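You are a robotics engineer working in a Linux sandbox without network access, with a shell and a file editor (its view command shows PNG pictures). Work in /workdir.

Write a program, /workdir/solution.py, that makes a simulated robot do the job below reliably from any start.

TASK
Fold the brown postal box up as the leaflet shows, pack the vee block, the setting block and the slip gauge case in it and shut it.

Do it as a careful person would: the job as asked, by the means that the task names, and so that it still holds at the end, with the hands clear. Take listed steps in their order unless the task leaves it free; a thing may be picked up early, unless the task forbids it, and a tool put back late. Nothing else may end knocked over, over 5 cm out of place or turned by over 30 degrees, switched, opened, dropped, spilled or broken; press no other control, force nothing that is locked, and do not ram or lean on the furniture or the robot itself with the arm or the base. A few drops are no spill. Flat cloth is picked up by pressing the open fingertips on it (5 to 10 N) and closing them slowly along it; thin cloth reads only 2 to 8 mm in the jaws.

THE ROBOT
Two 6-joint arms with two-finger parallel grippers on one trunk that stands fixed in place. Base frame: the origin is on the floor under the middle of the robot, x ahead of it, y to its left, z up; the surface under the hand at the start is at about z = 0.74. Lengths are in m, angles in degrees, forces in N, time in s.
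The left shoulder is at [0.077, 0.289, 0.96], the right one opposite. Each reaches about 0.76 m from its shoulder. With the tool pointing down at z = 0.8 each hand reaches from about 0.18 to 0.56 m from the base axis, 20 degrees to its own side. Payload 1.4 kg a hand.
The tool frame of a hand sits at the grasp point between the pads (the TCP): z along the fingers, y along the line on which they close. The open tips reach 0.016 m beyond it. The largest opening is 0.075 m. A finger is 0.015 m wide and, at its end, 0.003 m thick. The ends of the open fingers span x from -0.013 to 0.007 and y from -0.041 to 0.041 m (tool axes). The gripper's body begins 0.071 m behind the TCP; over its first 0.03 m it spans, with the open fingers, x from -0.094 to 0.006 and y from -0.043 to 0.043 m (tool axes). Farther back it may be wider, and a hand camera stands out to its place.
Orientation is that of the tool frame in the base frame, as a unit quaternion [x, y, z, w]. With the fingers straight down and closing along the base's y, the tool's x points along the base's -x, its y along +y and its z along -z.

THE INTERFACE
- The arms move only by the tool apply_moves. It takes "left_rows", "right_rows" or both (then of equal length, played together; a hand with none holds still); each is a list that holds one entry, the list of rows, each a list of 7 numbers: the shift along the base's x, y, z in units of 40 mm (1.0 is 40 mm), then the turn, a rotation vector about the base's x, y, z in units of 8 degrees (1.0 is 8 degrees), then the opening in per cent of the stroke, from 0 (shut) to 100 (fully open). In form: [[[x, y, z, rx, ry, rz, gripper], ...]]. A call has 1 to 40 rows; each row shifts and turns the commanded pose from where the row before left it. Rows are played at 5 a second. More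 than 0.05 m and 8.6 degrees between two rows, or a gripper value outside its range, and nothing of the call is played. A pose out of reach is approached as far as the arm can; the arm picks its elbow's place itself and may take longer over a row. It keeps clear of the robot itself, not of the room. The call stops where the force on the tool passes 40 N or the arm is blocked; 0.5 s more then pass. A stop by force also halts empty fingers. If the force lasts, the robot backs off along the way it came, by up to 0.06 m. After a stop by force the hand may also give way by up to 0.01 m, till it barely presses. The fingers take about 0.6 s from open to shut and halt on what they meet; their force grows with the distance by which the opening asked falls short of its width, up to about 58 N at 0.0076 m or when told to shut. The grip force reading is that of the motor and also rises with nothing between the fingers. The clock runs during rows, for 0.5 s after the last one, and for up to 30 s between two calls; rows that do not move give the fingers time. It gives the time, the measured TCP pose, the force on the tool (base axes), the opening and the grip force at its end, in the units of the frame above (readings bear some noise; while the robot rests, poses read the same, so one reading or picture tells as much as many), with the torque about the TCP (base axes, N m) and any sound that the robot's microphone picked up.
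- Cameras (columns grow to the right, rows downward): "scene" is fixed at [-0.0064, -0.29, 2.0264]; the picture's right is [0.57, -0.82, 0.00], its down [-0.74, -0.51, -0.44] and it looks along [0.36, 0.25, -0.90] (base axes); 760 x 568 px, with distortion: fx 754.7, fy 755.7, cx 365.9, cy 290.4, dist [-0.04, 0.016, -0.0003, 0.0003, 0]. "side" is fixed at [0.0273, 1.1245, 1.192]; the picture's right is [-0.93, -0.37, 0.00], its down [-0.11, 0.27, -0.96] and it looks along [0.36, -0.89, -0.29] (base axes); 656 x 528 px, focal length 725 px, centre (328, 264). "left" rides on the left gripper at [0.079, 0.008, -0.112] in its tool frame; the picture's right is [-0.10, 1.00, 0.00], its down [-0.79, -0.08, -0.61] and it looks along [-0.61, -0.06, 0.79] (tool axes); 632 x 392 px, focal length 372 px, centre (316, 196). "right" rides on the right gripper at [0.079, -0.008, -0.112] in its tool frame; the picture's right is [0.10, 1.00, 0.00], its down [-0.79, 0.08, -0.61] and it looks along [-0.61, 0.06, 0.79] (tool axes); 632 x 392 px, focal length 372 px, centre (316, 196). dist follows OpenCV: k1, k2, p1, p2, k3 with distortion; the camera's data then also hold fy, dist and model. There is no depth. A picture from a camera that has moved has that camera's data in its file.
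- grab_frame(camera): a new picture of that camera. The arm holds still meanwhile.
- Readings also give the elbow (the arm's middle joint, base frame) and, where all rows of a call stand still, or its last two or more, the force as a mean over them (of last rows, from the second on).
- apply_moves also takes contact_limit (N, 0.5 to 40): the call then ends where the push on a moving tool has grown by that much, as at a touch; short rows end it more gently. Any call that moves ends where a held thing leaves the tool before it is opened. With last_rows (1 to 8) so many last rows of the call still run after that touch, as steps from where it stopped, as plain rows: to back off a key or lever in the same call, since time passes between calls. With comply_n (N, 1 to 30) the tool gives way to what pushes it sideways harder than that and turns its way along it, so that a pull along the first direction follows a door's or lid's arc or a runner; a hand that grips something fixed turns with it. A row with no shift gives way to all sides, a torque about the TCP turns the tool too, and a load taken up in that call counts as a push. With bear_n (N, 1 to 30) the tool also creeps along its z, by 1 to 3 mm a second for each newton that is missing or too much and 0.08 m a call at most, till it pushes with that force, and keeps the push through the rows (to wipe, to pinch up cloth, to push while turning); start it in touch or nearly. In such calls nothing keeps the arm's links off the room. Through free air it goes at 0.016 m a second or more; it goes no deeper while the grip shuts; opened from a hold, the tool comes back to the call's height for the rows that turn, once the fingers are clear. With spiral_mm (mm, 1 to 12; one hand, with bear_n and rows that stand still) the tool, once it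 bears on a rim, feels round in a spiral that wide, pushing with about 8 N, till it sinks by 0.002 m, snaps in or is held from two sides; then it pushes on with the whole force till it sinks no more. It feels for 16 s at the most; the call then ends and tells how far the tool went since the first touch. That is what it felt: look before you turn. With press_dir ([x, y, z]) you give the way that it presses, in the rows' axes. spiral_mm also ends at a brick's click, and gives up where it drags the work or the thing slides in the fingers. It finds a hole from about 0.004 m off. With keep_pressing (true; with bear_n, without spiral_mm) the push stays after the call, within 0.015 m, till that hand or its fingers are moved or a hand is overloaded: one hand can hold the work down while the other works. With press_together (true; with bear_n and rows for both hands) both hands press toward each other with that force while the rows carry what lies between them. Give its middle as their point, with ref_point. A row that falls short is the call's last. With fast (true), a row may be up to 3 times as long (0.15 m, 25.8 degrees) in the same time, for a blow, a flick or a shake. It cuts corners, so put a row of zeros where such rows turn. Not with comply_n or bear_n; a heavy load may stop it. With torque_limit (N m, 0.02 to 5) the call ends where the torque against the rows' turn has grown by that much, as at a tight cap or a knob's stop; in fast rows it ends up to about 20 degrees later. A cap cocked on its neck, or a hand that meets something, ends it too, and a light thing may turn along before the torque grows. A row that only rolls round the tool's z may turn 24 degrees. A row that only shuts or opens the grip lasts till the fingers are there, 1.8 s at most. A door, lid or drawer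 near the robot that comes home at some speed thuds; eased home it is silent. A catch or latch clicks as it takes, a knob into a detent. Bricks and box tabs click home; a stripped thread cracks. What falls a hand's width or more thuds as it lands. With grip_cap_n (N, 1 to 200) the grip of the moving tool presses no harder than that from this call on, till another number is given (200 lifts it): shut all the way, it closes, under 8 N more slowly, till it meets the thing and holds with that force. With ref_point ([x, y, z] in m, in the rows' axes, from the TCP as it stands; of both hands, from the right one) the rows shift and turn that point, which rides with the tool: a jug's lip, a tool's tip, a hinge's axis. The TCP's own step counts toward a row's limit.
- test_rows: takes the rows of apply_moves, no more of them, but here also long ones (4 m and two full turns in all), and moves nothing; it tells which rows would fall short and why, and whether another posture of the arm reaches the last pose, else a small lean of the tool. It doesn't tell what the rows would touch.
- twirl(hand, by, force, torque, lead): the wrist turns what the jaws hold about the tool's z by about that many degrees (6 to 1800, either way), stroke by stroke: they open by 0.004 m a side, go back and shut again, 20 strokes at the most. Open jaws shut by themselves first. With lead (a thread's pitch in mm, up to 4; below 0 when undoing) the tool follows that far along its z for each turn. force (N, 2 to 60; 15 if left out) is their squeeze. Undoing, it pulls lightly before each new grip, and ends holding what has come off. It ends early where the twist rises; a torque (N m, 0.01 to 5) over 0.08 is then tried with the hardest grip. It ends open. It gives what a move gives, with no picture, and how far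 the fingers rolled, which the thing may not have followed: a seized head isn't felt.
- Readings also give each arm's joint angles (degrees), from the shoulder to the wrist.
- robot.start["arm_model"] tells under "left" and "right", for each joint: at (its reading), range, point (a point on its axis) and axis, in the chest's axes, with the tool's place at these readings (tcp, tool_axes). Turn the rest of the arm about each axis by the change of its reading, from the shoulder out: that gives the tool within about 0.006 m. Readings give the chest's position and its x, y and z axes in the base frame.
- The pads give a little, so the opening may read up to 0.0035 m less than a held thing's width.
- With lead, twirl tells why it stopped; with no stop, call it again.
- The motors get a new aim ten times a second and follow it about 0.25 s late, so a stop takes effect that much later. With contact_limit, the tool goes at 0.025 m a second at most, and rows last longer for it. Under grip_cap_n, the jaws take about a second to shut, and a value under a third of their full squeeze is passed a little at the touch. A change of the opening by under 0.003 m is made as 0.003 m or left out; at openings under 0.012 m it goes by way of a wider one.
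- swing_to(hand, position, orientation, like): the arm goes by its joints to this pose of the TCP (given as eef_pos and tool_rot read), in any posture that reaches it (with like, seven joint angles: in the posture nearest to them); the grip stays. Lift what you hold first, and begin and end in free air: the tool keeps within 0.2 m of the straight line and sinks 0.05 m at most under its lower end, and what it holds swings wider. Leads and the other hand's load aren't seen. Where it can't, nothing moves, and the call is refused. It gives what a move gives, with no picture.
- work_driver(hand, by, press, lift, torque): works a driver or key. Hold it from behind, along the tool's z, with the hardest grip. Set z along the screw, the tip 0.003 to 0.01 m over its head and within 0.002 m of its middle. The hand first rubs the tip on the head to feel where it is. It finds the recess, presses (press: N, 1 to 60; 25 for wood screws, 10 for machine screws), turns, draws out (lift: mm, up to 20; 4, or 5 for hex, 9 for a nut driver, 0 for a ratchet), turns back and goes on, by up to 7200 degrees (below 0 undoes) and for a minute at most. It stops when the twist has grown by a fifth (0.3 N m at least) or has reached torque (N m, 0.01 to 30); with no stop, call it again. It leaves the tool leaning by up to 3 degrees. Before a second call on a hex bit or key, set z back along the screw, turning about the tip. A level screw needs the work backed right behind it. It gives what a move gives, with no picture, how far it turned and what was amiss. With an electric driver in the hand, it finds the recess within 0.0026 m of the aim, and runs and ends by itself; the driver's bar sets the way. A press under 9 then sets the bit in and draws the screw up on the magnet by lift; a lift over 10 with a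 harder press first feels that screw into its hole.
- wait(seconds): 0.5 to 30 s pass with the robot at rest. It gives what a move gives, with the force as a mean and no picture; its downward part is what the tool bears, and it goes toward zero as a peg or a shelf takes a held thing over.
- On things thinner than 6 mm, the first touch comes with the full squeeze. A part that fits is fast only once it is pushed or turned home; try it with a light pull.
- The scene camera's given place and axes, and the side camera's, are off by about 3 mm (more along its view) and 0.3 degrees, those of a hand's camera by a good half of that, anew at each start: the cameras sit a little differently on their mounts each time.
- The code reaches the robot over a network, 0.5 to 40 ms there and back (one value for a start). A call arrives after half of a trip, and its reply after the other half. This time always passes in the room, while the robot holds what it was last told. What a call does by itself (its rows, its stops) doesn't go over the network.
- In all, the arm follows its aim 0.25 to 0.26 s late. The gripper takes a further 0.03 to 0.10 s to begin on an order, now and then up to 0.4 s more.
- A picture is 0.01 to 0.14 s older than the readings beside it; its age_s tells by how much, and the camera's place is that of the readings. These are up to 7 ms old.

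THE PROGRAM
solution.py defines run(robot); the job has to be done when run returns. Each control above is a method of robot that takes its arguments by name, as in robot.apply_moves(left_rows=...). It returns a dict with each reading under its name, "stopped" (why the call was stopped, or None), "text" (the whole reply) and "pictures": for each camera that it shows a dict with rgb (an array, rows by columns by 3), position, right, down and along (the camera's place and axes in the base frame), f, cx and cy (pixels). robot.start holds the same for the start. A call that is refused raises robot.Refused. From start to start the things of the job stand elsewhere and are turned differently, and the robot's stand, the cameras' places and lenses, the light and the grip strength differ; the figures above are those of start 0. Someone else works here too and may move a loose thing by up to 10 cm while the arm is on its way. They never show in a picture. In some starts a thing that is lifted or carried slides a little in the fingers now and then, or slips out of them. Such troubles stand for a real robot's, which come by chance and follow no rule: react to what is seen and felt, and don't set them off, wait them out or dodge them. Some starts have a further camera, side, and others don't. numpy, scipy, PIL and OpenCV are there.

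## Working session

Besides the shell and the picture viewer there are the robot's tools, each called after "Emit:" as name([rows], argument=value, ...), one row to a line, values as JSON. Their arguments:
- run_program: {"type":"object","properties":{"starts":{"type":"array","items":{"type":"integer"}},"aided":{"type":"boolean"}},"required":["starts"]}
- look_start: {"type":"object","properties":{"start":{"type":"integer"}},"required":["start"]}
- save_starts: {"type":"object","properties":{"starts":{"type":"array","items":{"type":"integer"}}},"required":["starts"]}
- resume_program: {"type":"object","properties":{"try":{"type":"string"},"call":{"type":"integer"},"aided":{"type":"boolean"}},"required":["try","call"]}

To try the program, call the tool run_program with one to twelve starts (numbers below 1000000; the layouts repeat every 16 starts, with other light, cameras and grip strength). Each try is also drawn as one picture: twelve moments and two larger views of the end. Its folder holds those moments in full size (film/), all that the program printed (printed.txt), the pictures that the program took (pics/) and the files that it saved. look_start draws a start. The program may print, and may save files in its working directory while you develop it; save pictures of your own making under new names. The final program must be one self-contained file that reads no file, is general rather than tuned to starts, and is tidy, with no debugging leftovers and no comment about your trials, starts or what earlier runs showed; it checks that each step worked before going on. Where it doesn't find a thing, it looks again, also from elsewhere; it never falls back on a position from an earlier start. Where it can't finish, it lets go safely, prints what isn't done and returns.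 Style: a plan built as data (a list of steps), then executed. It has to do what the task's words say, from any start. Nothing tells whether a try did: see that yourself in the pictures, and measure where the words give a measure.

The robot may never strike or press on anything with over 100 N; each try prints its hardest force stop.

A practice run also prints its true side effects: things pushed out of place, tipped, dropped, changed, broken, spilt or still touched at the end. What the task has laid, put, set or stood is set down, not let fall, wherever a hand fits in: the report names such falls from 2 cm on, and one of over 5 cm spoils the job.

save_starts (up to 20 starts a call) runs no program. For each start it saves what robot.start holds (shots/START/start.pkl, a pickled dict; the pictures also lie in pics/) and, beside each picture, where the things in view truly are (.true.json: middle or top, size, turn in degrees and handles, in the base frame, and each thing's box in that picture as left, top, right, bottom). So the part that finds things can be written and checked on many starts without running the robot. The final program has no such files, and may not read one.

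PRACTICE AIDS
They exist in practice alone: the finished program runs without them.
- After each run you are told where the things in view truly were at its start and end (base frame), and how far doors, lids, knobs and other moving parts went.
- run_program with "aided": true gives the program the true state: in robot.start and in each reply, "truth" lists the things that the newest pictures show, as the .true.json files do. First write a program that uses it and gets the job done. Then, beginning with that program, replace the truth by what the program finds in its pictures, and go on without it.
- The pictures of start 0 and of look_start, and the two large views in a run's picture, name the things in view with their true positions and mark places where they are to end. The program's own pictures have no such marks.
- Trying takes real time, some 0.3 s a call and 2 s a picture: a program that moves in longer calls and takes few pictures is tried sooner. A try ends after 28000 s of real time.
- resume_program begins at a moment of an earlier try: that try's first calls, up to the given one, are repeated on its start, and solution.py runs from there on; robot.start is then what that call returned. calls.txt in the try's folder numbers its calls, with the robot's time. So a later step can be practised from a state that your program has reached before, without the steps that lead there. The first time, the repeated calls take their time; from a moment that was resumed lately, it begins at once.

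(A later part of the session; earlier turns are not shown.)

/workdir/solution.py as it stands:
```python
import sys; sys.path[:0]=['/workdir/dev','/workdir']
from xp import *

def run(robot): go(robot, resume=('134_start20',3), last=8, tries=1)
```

```bash
cd /workdir && ls runs | tail -12 && ls dev && wc -l dev/*.py && cat dev/sol.sh && cat dev/build.py
```

```text
133_start0
134_start18
134_start20
134_start21
134_start22
134_start26
134_start28
135_start22
136_start20
137_start20
138_start20
139_start20
__pycache__
brief.py
build.py
cal15.pk
core.py
ed.py
ev.py
evitems.py
evshow.py
feas.py
finding.py
ident.py
job.py
log.sh
maps.py
mock.py
model.py
mont.py
motion.py
moves.py
old
reinspect.py
replay.py
shape.py
showfound.py
showitems.py
showpacked.py
sol.sh
state.py
tab.py
top.py
vision.py
xp.py
    14 dev/brief.py
     9 dev/build.py
   174 dev/core.py
     4 dev/ed.py
    38 dev/ev.py
    30 dev/evitems.py
    10 dev/evshow.py
    14 dev/feas.py
   199 dev/finding.py
    41 dev/ident.py
   505 dev/job.py
    14 dev/maps.py
    52 dev/mock.py
   168 dev/model.py
    18 dev/mont.py
   403 dev/motion.py
   390 dev/moves.py
    24 dev/reinspect.py
    10 dev/replay.py
    63 dev/shape.py
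    12 dev/showfound.py
    13 dev/showitems.py
    15 dev/showpacked.py
    47 dev/state.py
    15 dev/tab.py
    11 dev/top.py
   310 dev/vision.py
   119 dev/xp.py
  2722 total
#!/bin/bash
cat > /workdir/solution.py <<F
import sys; sys.path[:0]=['/workdir/dev','/workdir']
from xp import *
$2
def run(robot): go(robot, $1)
F
"""concatenate the modules into solution.py"""
import re,sys
out=['''"""Folds the postal box as its leaflet shows, packs the three items in it and shuts it."""''']
for m in 'core model vision shape finding motion moves job'.split():
    s=open(f'/workdir/dev/{m}.py').read()
    out.append(re.sub(r'^from \w+ import \*\n','',s).strip())
text=out[0]+'\n'+'\n\n\n'.join(out[1:])+'\n'
compile(text,'solution.py','exec')
open(sys.argv[1] if len(sys.argv)>1 else '/workdir/solution.py','w').write(text); print(text.count('\n'),'lines')
```

```bash
cd /workdir && cat dev/job.py
```

```text
from moves import *

SPOT = np.array([0.40, 0.07])
HANDY = (0.52, -0.12, 0.4)
SEARCH = [(0.55, -0.2), (0.6, 0.05), (0.4, -0.3), (0.7, -0.3), (0.4, 0.1), (0.45, 0.35)]


def cheapest(cost, places, count):
    """The indices of so many cheap places, not too near each other."""
    for _ in range(count):
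        i = cost.argmin()
        yield i
        cost = cost + 4 * np.exp(-np.square(places - places[i]).sum(1) / 3)
        cost[i] = np.inf


class Packer(Body):
    """Keeps track of the box and the items, and brings them where the hands can work on them."""

    def __init__(self, robot):
        super().__init__(robot)
        self.leaflet, self.places, self.ready, self.attempts = None, {}, False, Counter()

    def pose(self):
        return self.world.x[self.world.at['box']].copy()

    def loose(self):
        return [name for name in ITEMS if self.places[name][3] == 0]

    def packed(self, name):
        """Whether an item lies in its own place in the box, clear of where the wings and the flap go."""
        corners = put(relative(frame_at(*self.places[name]), self.world.box()), ITEMS[name].corners())[:, :2]
        return block_gaps(np.array(ITEMS[name].cell), 1000 * corners).max() == 0

    def gaze(self, hand, place, roll=0, distance=0.3):
        here = relative((np.eye(3), np.zeros(3)), self.world.box())
        options = gazes(np.r_[place, TABLE_Z], distance, roll)
        choice = self.choose([(cost, [key.within(here)]) for cost, (key,) in options], hands=[hand])
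        if choice.room > 0:
            self.travel(hand, options[choice.index][1][0])
        return self.view(hand)

    def survey(self):
        """Find the table, the leaflet, the blank and the items, and learn the arms' errors from views of the blank."""
        views = [self.view('scene', self.robot.start)] if self.reply is self.robot.start else []
        for hand in sorted(HANDS, key=lambda hand: -abs(self.measured(hand).tip[1])):
            self.park(hand)
        views += [self.view(camera) for camera in ('scene', *HANDS)]
        for view in views[-2:]:
            self.world.fit_mount(view)
        self.map_room(views)
        pose = find_blank(views, self.world.table)
        if pose is None:
            raise Trouble('the blank is not in sight')
        self.world.reset(self.world.at['box'], pose, [0.008, 0.008, rad(3)])
        self.world.fit(views[-3:-2])
        for hand in HANDS:
            for roll in (-50, 50, 0):
                views.append(self.gaze(hand, self.pose()[:2], roll))
                self.world.fit(views[-1:])
            self.park(hand)
        self.map_room(views)
        self.inspect(self.state(), self.state())
        self.locate(*ITEMS)
        self.ready = True

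    def map_room(self, views):
        for view in views:
            self.world.aim(view)
        self.world.table = find_table(views)
        self.leaflet = find_leaflet(views, self.world.table)
        self.avoid(self.places)

    def avoid(self, names):
        """Keep the arms off the leaflet and these items."""
        self.blocks = {name: (*frame_at(*self.places[name]), ITEMS[name].bounds()) for name in names}
        if self.leaflet:
            self.blocks['leaflet'] = self.leaflet

    def spot_items(self, view):
        """Note where the view shows items, on the table or in the box, and tell which it shows."""
        def allowed(place):
            if self.leaflet:
                R, t, bounds = self.leaflet
                if block_gaps(bounds, (np.linspace([*place, TABLE_Z], [*place, 1], 12) - t) @ R).min() < 0.025:
                    return False
            return inside(self.world.table, place) > 0 or level(place)

        def level(place):
            return CARD * (inside(HULLS[0], relative(frame_at(*place, 0), self.world.box())[1][:2]) > 0)
        if self.leaflet:
            view.hide(block_corners(*self.leaflet))
        found = find_items(view, allowed, level, self.places)
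        self.places.update(found)
        return set(found)

    def locate(self, *names):
        self.park_both()
        seen = self.spot_items(self.view('scene'))
        for place in [self.places[name][:2] for name in names if name in self.places and name not in seen] + SEARCH:
            if seen >= set(names):
                break
            hand = 'left' if place[1] > 0.06 else 'right'
            self.park(other(hand))
            seen |= self.spot_items(self.gaze(hand, place, 30 * ((self.failures + 1) % 3 - 1)))
        self.avoid(self.places)
        self.park_both()
        if not seen >= set(names):
            raise Trouble(f'the {(set(names) - seen).pop()} is not in sight')

    def park_both(self):
        for hand in HANDS:
            self.park(hand)

    def box_view(self, camera):
        view = self.view(camera)
        for name, place in self.places.items():
            view.hide(put(frame_at(*place), 1.2 * ITEMS[name].corners()))
        if self.leaflet:
            view.hide(block_corners(*self.leaflet))
        return view

    def measure(self, before, after, lost=False):
        self.park_both()
        views = [self.box_view(camera) for camera in CAMERAS]
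        state = measure_box(views, self.world.table, before, after, lost)
        self.world.doubt(state, 0.003, np.where(state != before, 5, 1)[3:])
        if self.world.fit(views, 0.25 if lost else 0.08):
            return True
        self.world.doubt(after, 0.003, 5)
        return False

    def inspect(self, before, after):
        """Measure the box after work that was to take it from one state to another."""
        if self.measure(before, after):
            return
        angles = self.world.angles()
        if 20 < angles['back'] < 70 and len(self.loose()) == len(ITEMS):
            with suppress(Trouble):
                choice = self.choose(levels(angles))
                keys = levels(angles)[choice.index][1]
                self.travel(choice.hand, keys[0].within(self.world.box()))
                self.perform(choice.hand, keys)
            if self.measure(before, after):
                return
        if not self.measure(before, after, lost=True):
            raise Trouble('the box does not look as it should')

    def sight(self, hand, item=None):
        """Look from close by, and check that the box or the item is still where it was."""
        if item is None:
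            self.world.doubt(self.state(), 0.002, 2)
            if not self.world.fit([self.box_view(hand)], 0.12 + 0.05 * self.failures):
                raise Trouble('the box has been moved')
            return
        was, period = self.places[item], ITEMS[item].period()
        if item not in self.spot_items(self.view(hand)):
            raise Trouble(f'the {item} is gone from its place')
        now = self.places[item]
        now[2] -= period * round((now[2] - was[2]) / period)
        if math.dist(now[:2], was[:2]) > 0.02 or abs(now[2] - was[2]) > rad(12):
            raise Trouble(f'the {item} has been moved')

    def work(self, ways, choice, item=None, outcome=None):
        """Hold the box if the choice asks for it, look, and do the thing; `ways` gives the options for the state as known."""
        if choice.room <= 0:
            raise Trouble('the hands have no room')
        hand, idle = choice.hand, other(choice.hand)
        if choice.hold:
            self.travel(idle, choice.hold[0].within(self.world.box()))
            self.perform(idle, choice.hold[1:])
        self.travel(hand, ways()[choice.index][1][0].within(self.world.box()))
        self.sight(hand, item)
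        self.perform(hand, ways()[choice.index][1])
        if outcome is not None:
            self.world.x[:len(outcome)] = outcome
        self.park(hand)
        self.perform(idle, choice.hold[-2::-1])
        self.park(idle)

    def let_go(self):
        """Put down what is held, and take both hands clear."""
        for hand in [hand for hand in (self.mover, other(self.mover)) if self.arms[hand].key is not LOOKOUTS[hand]]:
            with suppress(Trouble):
                if self.laden == hand and self.arms[hand].opening > 0.03:
                    here = self.measured(hand)
                    q = self.joints(hand, [here.but(shift=-depth * UP) for depth in range(0, 70, 4)])[0]
                    self.play(hand, [(angles, 0) for angles in q], contact_limit=8)
            self.laden = None
            with suppress(Trouble):
                here = self.measured(hand).but(min(1000 * self.arms[hand].opening + 14, 75), pause=3)
                self.follow(hand, [here, here.but(back=30, shift=25 * UP)])
            with suppress(Trouble):
                self.park(hand)
        self.park_both()

    def state(self, pose=None, **creases):
        angles = {**self.world.angles(), **creases}
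        return np.r_[self.pose() if pose is None else pose, rad([angles[name] for name in CREASES])]

    def strain(self, poses):
        """How badly places suit the box: by overhang, and by nearness to the chest, the items and the leaflet."""
        def at(points):
            turned = (points[:, 0] + 1j * points[:, 1]) * np.exp(1j * poses[:, 2:])
            return np.stack([turned.real + poses[:, :1], turned.imag + poses[:, 1:2], points[:, 2] + 0 * turned.real], -1)
        corners = at(np.vstack(slabs((0, 0, 0), self.world.angles())))
        base, ears = (inside(self.world.table, at(SLABS[0] * scale)[..., :2]).min(1) for scale in (1, [1.3, 1.7, 1]))
        cost = 30 * ramp(base, 0.015, -0.07) + 6 * ramp(ears, 0.025, -0.06) + 20 * ramp(block_gaps(CHEST, corners).min(1), 0.005, 0)
        placed = fold(self.world.angles())
        edges = at(np.array([put(placed[NAMES[i]], point) for i, point in zip(EDGE_PANEL[::4], EDGE_POINT[::4])]) + TABLE_Z * UP)
        for name in self.loose():
            cost += 3 * ramp(np.linalg.norm(edges[..., :2] - self.places[name][:2], axis=-1).min(1), 0.085, 0.06)
        if self.leaflet:
            R, t, bounds = self.leaflet
            gap = block_gaps(bounds, (edges - t) @ R).min(1)
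            cost += 3 * ramp(gap, 0.06, 0.025) + 30 * ramp(gap, 0.025, 0)
        return cost

    def station(self, yaws, judge, heeded=ITEMS):
        """Bring the box where `judge` finds the hands room, turned near one of these yaws. Returns the choice there."""
        for moves in range(5):
            now, angles = self.pose(), self.world.angles()
            handles = [name for name in ('side-', 'side+') if angles[name] > 40] or [
                name for name in CREASES if 'ear' in name and angles[name] > 45]
            turn = min((rad(yaw) - wrap(now[2] - rad(45)) - rad(45) for yaw in yaws), key=abs) if handles else 0
            far = abs(turn) > rad(95)
            goal = now[2] + (turn / 2 if far else turn)
            poses = np.vstack([now, list(product(SPOT[0] + np.arange(-4, 9, 2) / 100, SPOT[1] + np.arange(-14, 13, 2) / 100,
                                                 goal + rad(np.arange(-32, 33, 8) if handles else [0])))])
            scale = np.array([0.02, 0.04, rad(7)])
            cost = np.abs((poses - [*SPOT, goal]) / scale).sum(1) + np.maximum(self.strain(poses), self.strain((poses + now) / 2))
            cost[0] += 99 if far else -3 - 3 * moves
            tried = []
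            for i in cheapest(cost, poses / scale, 10):
                self.avoid(heeded if i == 0 else ())
                choice = judge(frame_at(*poses[i]))
                worth = choice.merit + (0 if i else 3 + 5 * moves)
                tried.append((worth - cost[i] / 2, i, choice))
                if far or worth >= 100:
                    break
            _, i, choice = max(tried)
            self.avoid(self.places)
            if i == 0:
                return choice
            self.move_box(poses[i], handles)
        raise Trouble('the box finds no place to be worked on')

    def move_box(self, goal, handles):
        """Slide the box to a goal, or as far towards it as a hand can."""
        def by_grip(goal):
            return slides(self.world.angles(), handles, self.pose(), goal)

        def by_touch(goal):
            return draws(1000 * relative(frame_at(*goal), self.world.box())[1])
        now = self.pose()
        self.clear(np.linspace(now, goal, 12))
        self.avoid(self.loose())
        load = {name: relative(frame_at(*place), self.world.box()) for name, place in self.places.items() if place[3]}
        for how, goal in [(by_grip, goal), (by_grip, (now + goal) / 2)] * bool(handles) + [(by_touch, np.r_[goal[:2], now[2]])] * (not load):
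            choice = self.choose(how(goal))
            if choice.room > 0:
                break
        before, after = self.state(), self.state(goal)
        self.work(partial(how, goal), choice, outcome=after)
        for name, (R, t) in load.items():
            self.places[name] = np.r_[put(self.world.box(), t)[:2], goal[2] + unspin(R)[2], CARD]
        self.avoid(self.places)
        self.inspect(before, after)

    def distances(self, sweep, points):
        """How far points on the table are from the box at any of these places."""
        placed = fold({**self.world.angles(), **ajar(0)})
        points = np.c_[points, np.full(len(points), TABLE_Z)]
        return np.min([panel_gaps(placed, (points - t) @ R) for R, t in (frame_at(*pose) for pose in sweep)], axis=0)

    def clear(self, sweep):
        """Set aside the items that the box would come near."""
        later = [(*SPOT, yaw) for yaw in rad(np.arange(-60, 31, 15))]

        def gap(name, poses):
            return self.distances(poses, block_corners(*self.blocks[name])[:, :2]).min()
        for moved in range(8):
            self.locate(*self.loose())
            near = [name for name in self.loose() if gap(name, sweep[2:]) < min(0.03 - 0.003 * moved, gap(name, sweep[:1]))]
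            if not near:
                return
            try:
                self.set_aside(min(near, key=lambda name: self.places[name][1]), sweep, later, 9)
            except Trouble:
                self.let_go()
        raise Trouble('the items stay in the way')

    def burdens(self, name, points, feet, sweep, later, need):
        """How badly places suit an item, and at what height it has to be carried to each."""
        start = self.places[name][:2]
        others = np.array([place[:2] for key, place in self.places.items() if key != name])
        between = np.linspace(start + 0 * points, points, 9)[1:]
        passing = np.linalg.norm(between[..., None, :] - others, axis=-1).min(-1)
        crossing = self.distances([self.pose()], between.reshape(-1, 2)).reshape(passing.shape).min(0)
        way, reach, edge = np.linalg.norm(points - start, axis=1), cdist(points, feet).min(1), inside(self.world.table, points)
        cost = (need * ramp(reach, 0.49, 0.78) + 99 * ramp(reach, 0.66, 0.8) + 6 * ramp(edge, 0.075, 0.04) + 99 * (edge < 0.045)
                + 45 * ramp(self.distances(sweep, points), 0.09, 0) + 12 * ramp(self.distances(later, points), 0.1, 0)
                + 30 * ramp(passing[-1], 0.1, 0.04) + 4 * ramp(passing.min(0), 0.08, 0.05) + 10 * ramp(crossing, 0.03, 0)
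                + way / 0.08 + 2 * self.failures * ramp(way, 0.06, 0))
        if self.leaflet:
            R, t, bounds = self.leaflet
            above = np.concatenate([np.insert(between, 2, TABLE_Z + height, -1) for height in (0, 0.12)])
            cost += 40 * ramp(block_gaps(bounds, (above - t) @ R).min(0), 0.1, 0.02)
        return cost, np.select([crossing < 0.03, passing.min(0) < 0.078], [48, 33], 8)

    def shifts(self, name, *wishes):
        """Better places for an item, the best first, each with the ways to carry it there, or else to push it."""
        def local(pose):
            return relative(frame_at(*pose), self.world.box())

        def by_grip(goal, rise):
            return hands_over(ITEMS[name], local(self.places[name]), local(goal), rise, (0, -18, 18))

        def by_push(turn, stroke, foot):
            return nudges(ITEMS[name], local(self.places[name]), turn, stroke, deg(bearing(place[:2] - foot) - place[2]))
        place, grid = self.places[name], GROUND[::4, 60::4].reshape(-1, 3)[:, :2]
        feet = sorted((arm.chain.foot[:2] for arm in self.arms.values()), key=partial(math.dist, place[:2] - [0, 0.1]))
        for foot in feet:
            points = grid[np.abs(np.linalg.norm(grid - foot, axis=1) - 0.47) < 0.18]
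            cost, rise = self.burdens(name, points, [foot], *wishes)
            for i in cheapest(cost, points / 0.03, 8):
                yield points[i], partial(by_grip, (*points[i], bearing(points[i] - foot)), rise[i])
        turns, strokes = np.array([(0, 0), *product(range(0, 360, 15), (35, 70, 110))]).T
        points = place[:2] + np.c_[np.cos(place[2] + rad(turns)), np.sin(place[2] + rad(turns))] * strokes[:, None] / 1000
        cost, rise = self.burdens(name, points, feet, *wishes)
        gain = (cost[0] - cost) * (1 - 0.5 * np.abs(np.sin(rad(2 * turns)))) * (rise < 40)
        for i, foot in product(np.argsort(-gain)[:np.sum(gain > 0)], feet):
            if cdist([points[i], place[:2] - 0.035 * unit(points[i] - place[:2])], [foot]).max() < 0.75:
                yield points[i], partial(by_push, turns[i], strokes[i], foot)

    def set_aside(self, name, sweep, later, need):
        """Get an item clear of the box's sweeps and of the other items, and within easy reach as far as there is need."""
        self.avoid(set(self.places) - {name})
        for goal, ways in self.shifts(name, sweep, later, need):
            choice = self.choose(ways(), touch=())
            if choice.room >= 2:
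                self.work(ways, choice, name)
                self.places[name][:2] = goal
                return
        raise Trouble(f'the {name} is out of reach')


class Survey(NamedTuple):
    what: str
    leaves: dict = {}
    relies: tuple = ()
    tries: int = 3

    def done(self, packer):
        return packer.ready

    def do(self, packer):
        packer.survey()


class Fold(NamedTuple):
    """Work on creases: how, with the box turned how, held where, the angles that it leaves, and those that it must."""
    what: str
    ways: Callable
    yaws: tuple
    pin: Callable
    leaves: dict
    needs: Callable
    lying: dict = {}
    relies: tuple = ()
    tries: int = 8

    def done(self, packer):
        return self.needs(packer.world.angles())

    def do(self, packer):
        def ways():
            return self.ways(packer.world.angles())
        holds = self.pin and self.pin()
        choice = packer.station(self.yaws, lambda frame: packer.choose(ways(), holds, frame=frame, angles=self.lying))
        before, after = packer.state(), packer.state(**self.leaves)
        packer.work(ways, choice, outcome=after)
        packer.inspect(before, after)


class Lock(Fold):
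    def done(self, packer):
        return packer.attempts[self.what] >= (1 if packer.heard.count('click') >= 2 else 4) and super().done(packer)


class Pack(NamedTuple):
    what: str
    name: str
    yaws: tuple
    leaves: dict = {}
    relies: tuple = ()
    tries: int = 14

    def done(self, packer):
        return packer.packed(self.name)

    def do(self, packer):
        def ways():
            return packs(ITEMS[self.name], relative(frame_at(*packer.places[self.name]), packer.world.box()))

        def judge(frame):
            return min(packer.choose(options, frame=frame, angles=ajar(0), touch=touch) for options, touch in (
                (shuts(packer.world.angles()), NAMES), (packs(ITEMS['slip gauge case'], relative(frame_at(*HANDY), frame)), ())))
        if len(packer.loose()) == len(ITEMS) and not packer.failures:
            packer.station(self.yaws, judge, ())
        packer.locate(self.name)
        for heeded in (ITEMS, packer.loose()):
            packer.avoid(set(heeded) - {self.name})
            choice = packer.choose(ways(), touch=() if self.name in packer.loose() else NAMES)
            if choice.room >= 3:
                break
        else:
            return packer.set_aside(self.name, [packer.pose()], [packer.pose()], 45)
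        packer.work(ways, choice, self.name)
        packer.places[self.name] = np.r_[put(packer.world.box(), ITEMS[self.name].slot())[:2], packer.pose()[2], CARD]
        packer.inspect(packer.state(), packer.state())
        packer.locate(self.name)


def side_steps(ear):
    side, (u, v) = PANELS[ear][0], np.sign(HINGES[ear][0][:2])
    ears = [name for name in CREASES if PANELS[name][0] == side]
    yaws = (-55, 125)
    return [
        Fold(f'lift the {ear}', partial(lifts, ear), yaws,
             partial(pins, u * np.r_[30, 60, 100], -v * np.r_[20, 55, 95], (97 * u, -50 * v), 20),
             {ear: 66}, lambda a: a[ear] > 45 or a[side] > 35),
        Fold(f'haul the {side} up', partial(hauls, ear), yaws, partial(pins, (0, -40 * u), (-50, 0, 50), (-40 * u, 60 * v), 22),
             {ear: -7, side: 53}, lambda a: a[side] > 35 and a[ear] < 15),
        Fold(f'fold the {side} over', partial(rakes, side, 38, 44, 145), yaws, None, {side: 72}, lambda a: a[side] > 62),
        Fold(f'crease the {side}', partial(rakes, side, 38, 58, 175), yaws, None,
             {side: 89, **dict.fromkeys(ears, -25)}, lambda a: a[side] > 82)]


def ear_step(ear, yaw):
    u, v = np.sign(HINGES[ear][0][:2])
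    return Fold(f'turn the {ear} in', partial(crimps, ear), (yaw,), partial(pins, -u * np.r_[0, 25, 50], -v * np.r_[35, 10, -15], (0, 0), 12),
                {ear: 87}, lambda a: a[ear] > 79)


PIN_BACK = partial(pins, (-20, 0, 20), (15, 30, 45), (0, 25), 16)
PIN_FRONT = partial(pins, (-30, 0, 30), (-35, -10), (0, -10), 14)
EARS = [ear_step('back ear-', -24), ear_step('back ear+', -24), ear_step('front ear-', 24), ear_step('front ear+', 24)]
FRONT = [
    Fold('bend the front up', partial(rocks, 'front', 50), (15,), None, {'front': 15}, lambda a: a['front'] > 7),
    Fold('raise the front', raises, (15,), PIN_BACK, wall(47, 3, 0), lambda a: a['front'] > 30),
    Fold('bend its top over', bends, (15,), PIN_BACK, wall(50, 54, 24), lambda a: a['top'] + a['inner'] > 52, wall(90, 90, 90)),
    Fold('roll the inner wall over', tucks, (15,), partial(pins, (-20, 0, 20), (40, 60, 88), (0, 25), 16), TRAY,
         lambda a: a['front'] > 80, TRAY, EARS)]
LID = [
    *[Fold(f'turn the {wing} in', partial(rolls, wing), (20,), PIN_FRONT, {wing: 68}, lambda a, wing=wing: a[wing] > 45, ajar(0))
      for wing in ('wing-', 'wing+')],
    Fold('turn the flap in', partial(rolls, 'flap'), (15,), None, {'flap': 70, 'back': 10, 'lid': 19}, lambda a: a['flap'] > 48, ajar(0)),
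    *[Fold(f'crease the {wing}', partial(rakes, wing, 30, 43, 175), (15,), None, {wing: 94}, lambda a, wing=wing: a[wing] > 86, ajar(0))
      for wing in ('wing-', 'wing+')]]
PLAN = [
    Survey('find the blank and the items'),
    *side_steps('back ear-'),
    *side_steps('front ear+'),
    *EARS,
    *FRONT,
    Lock('press its tabs home', presses, (15,), None, TRAY, lambda a: a['front'] > 80, relies=FRONT),
    Fold('bend the back up', partial(rocks, 'back', 60), (15,), None, {'back': 20}, lambda a: a['back'] > 7),
    Fold('raise the back and the lid', hoists, (18,), PIN_FRONT, ajar(47), lambda a: a['back'] + a['lid'] > 30),
    *LID,
    *[Pack(f'pack the {name}', name, (-14,)) for name in ITEMS],
    Fold('shut the lid', shuts, (-14,), None, {'back': 88, 'lid': 93, 'flap': 85},
         lambda a: a['back'] > 80 and a['back'] + a['lid'] > 175, ajar(0), LID),
]


def attempt(packer, step):
    troubles = Trouble, packer.robot.Refused
    packer.failures = packer.attempts[step.what]
    packer.attempts[step.what] += 1
    try:
        step.do(packer)
    except troubles as trouble:
        print(f'{step.what}: {trouble}')
        with suppress(*troubles):
            packer.let_go()
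            if packer.ready:
                packer.inspect(packer.state(), packer.state(**step.leaves))


def execute(packer, plan):
    """Do each step until it is seen to be done; before a new try, mend what it relies on. Returns the steps that are left."""
    for i, step in enumerate(plan):
        while not step.done(packer):
            if packer.attempts[step.what] >= step.tries:
                return plan[i:]
            if packer.attempts[step.what]:
                execute(packer, step.relies)
            attempt(packer, step)
    return []


def run(robot):
    for step in execute(Packer(robot), PLAN):
        print('not done:', step.what)
```

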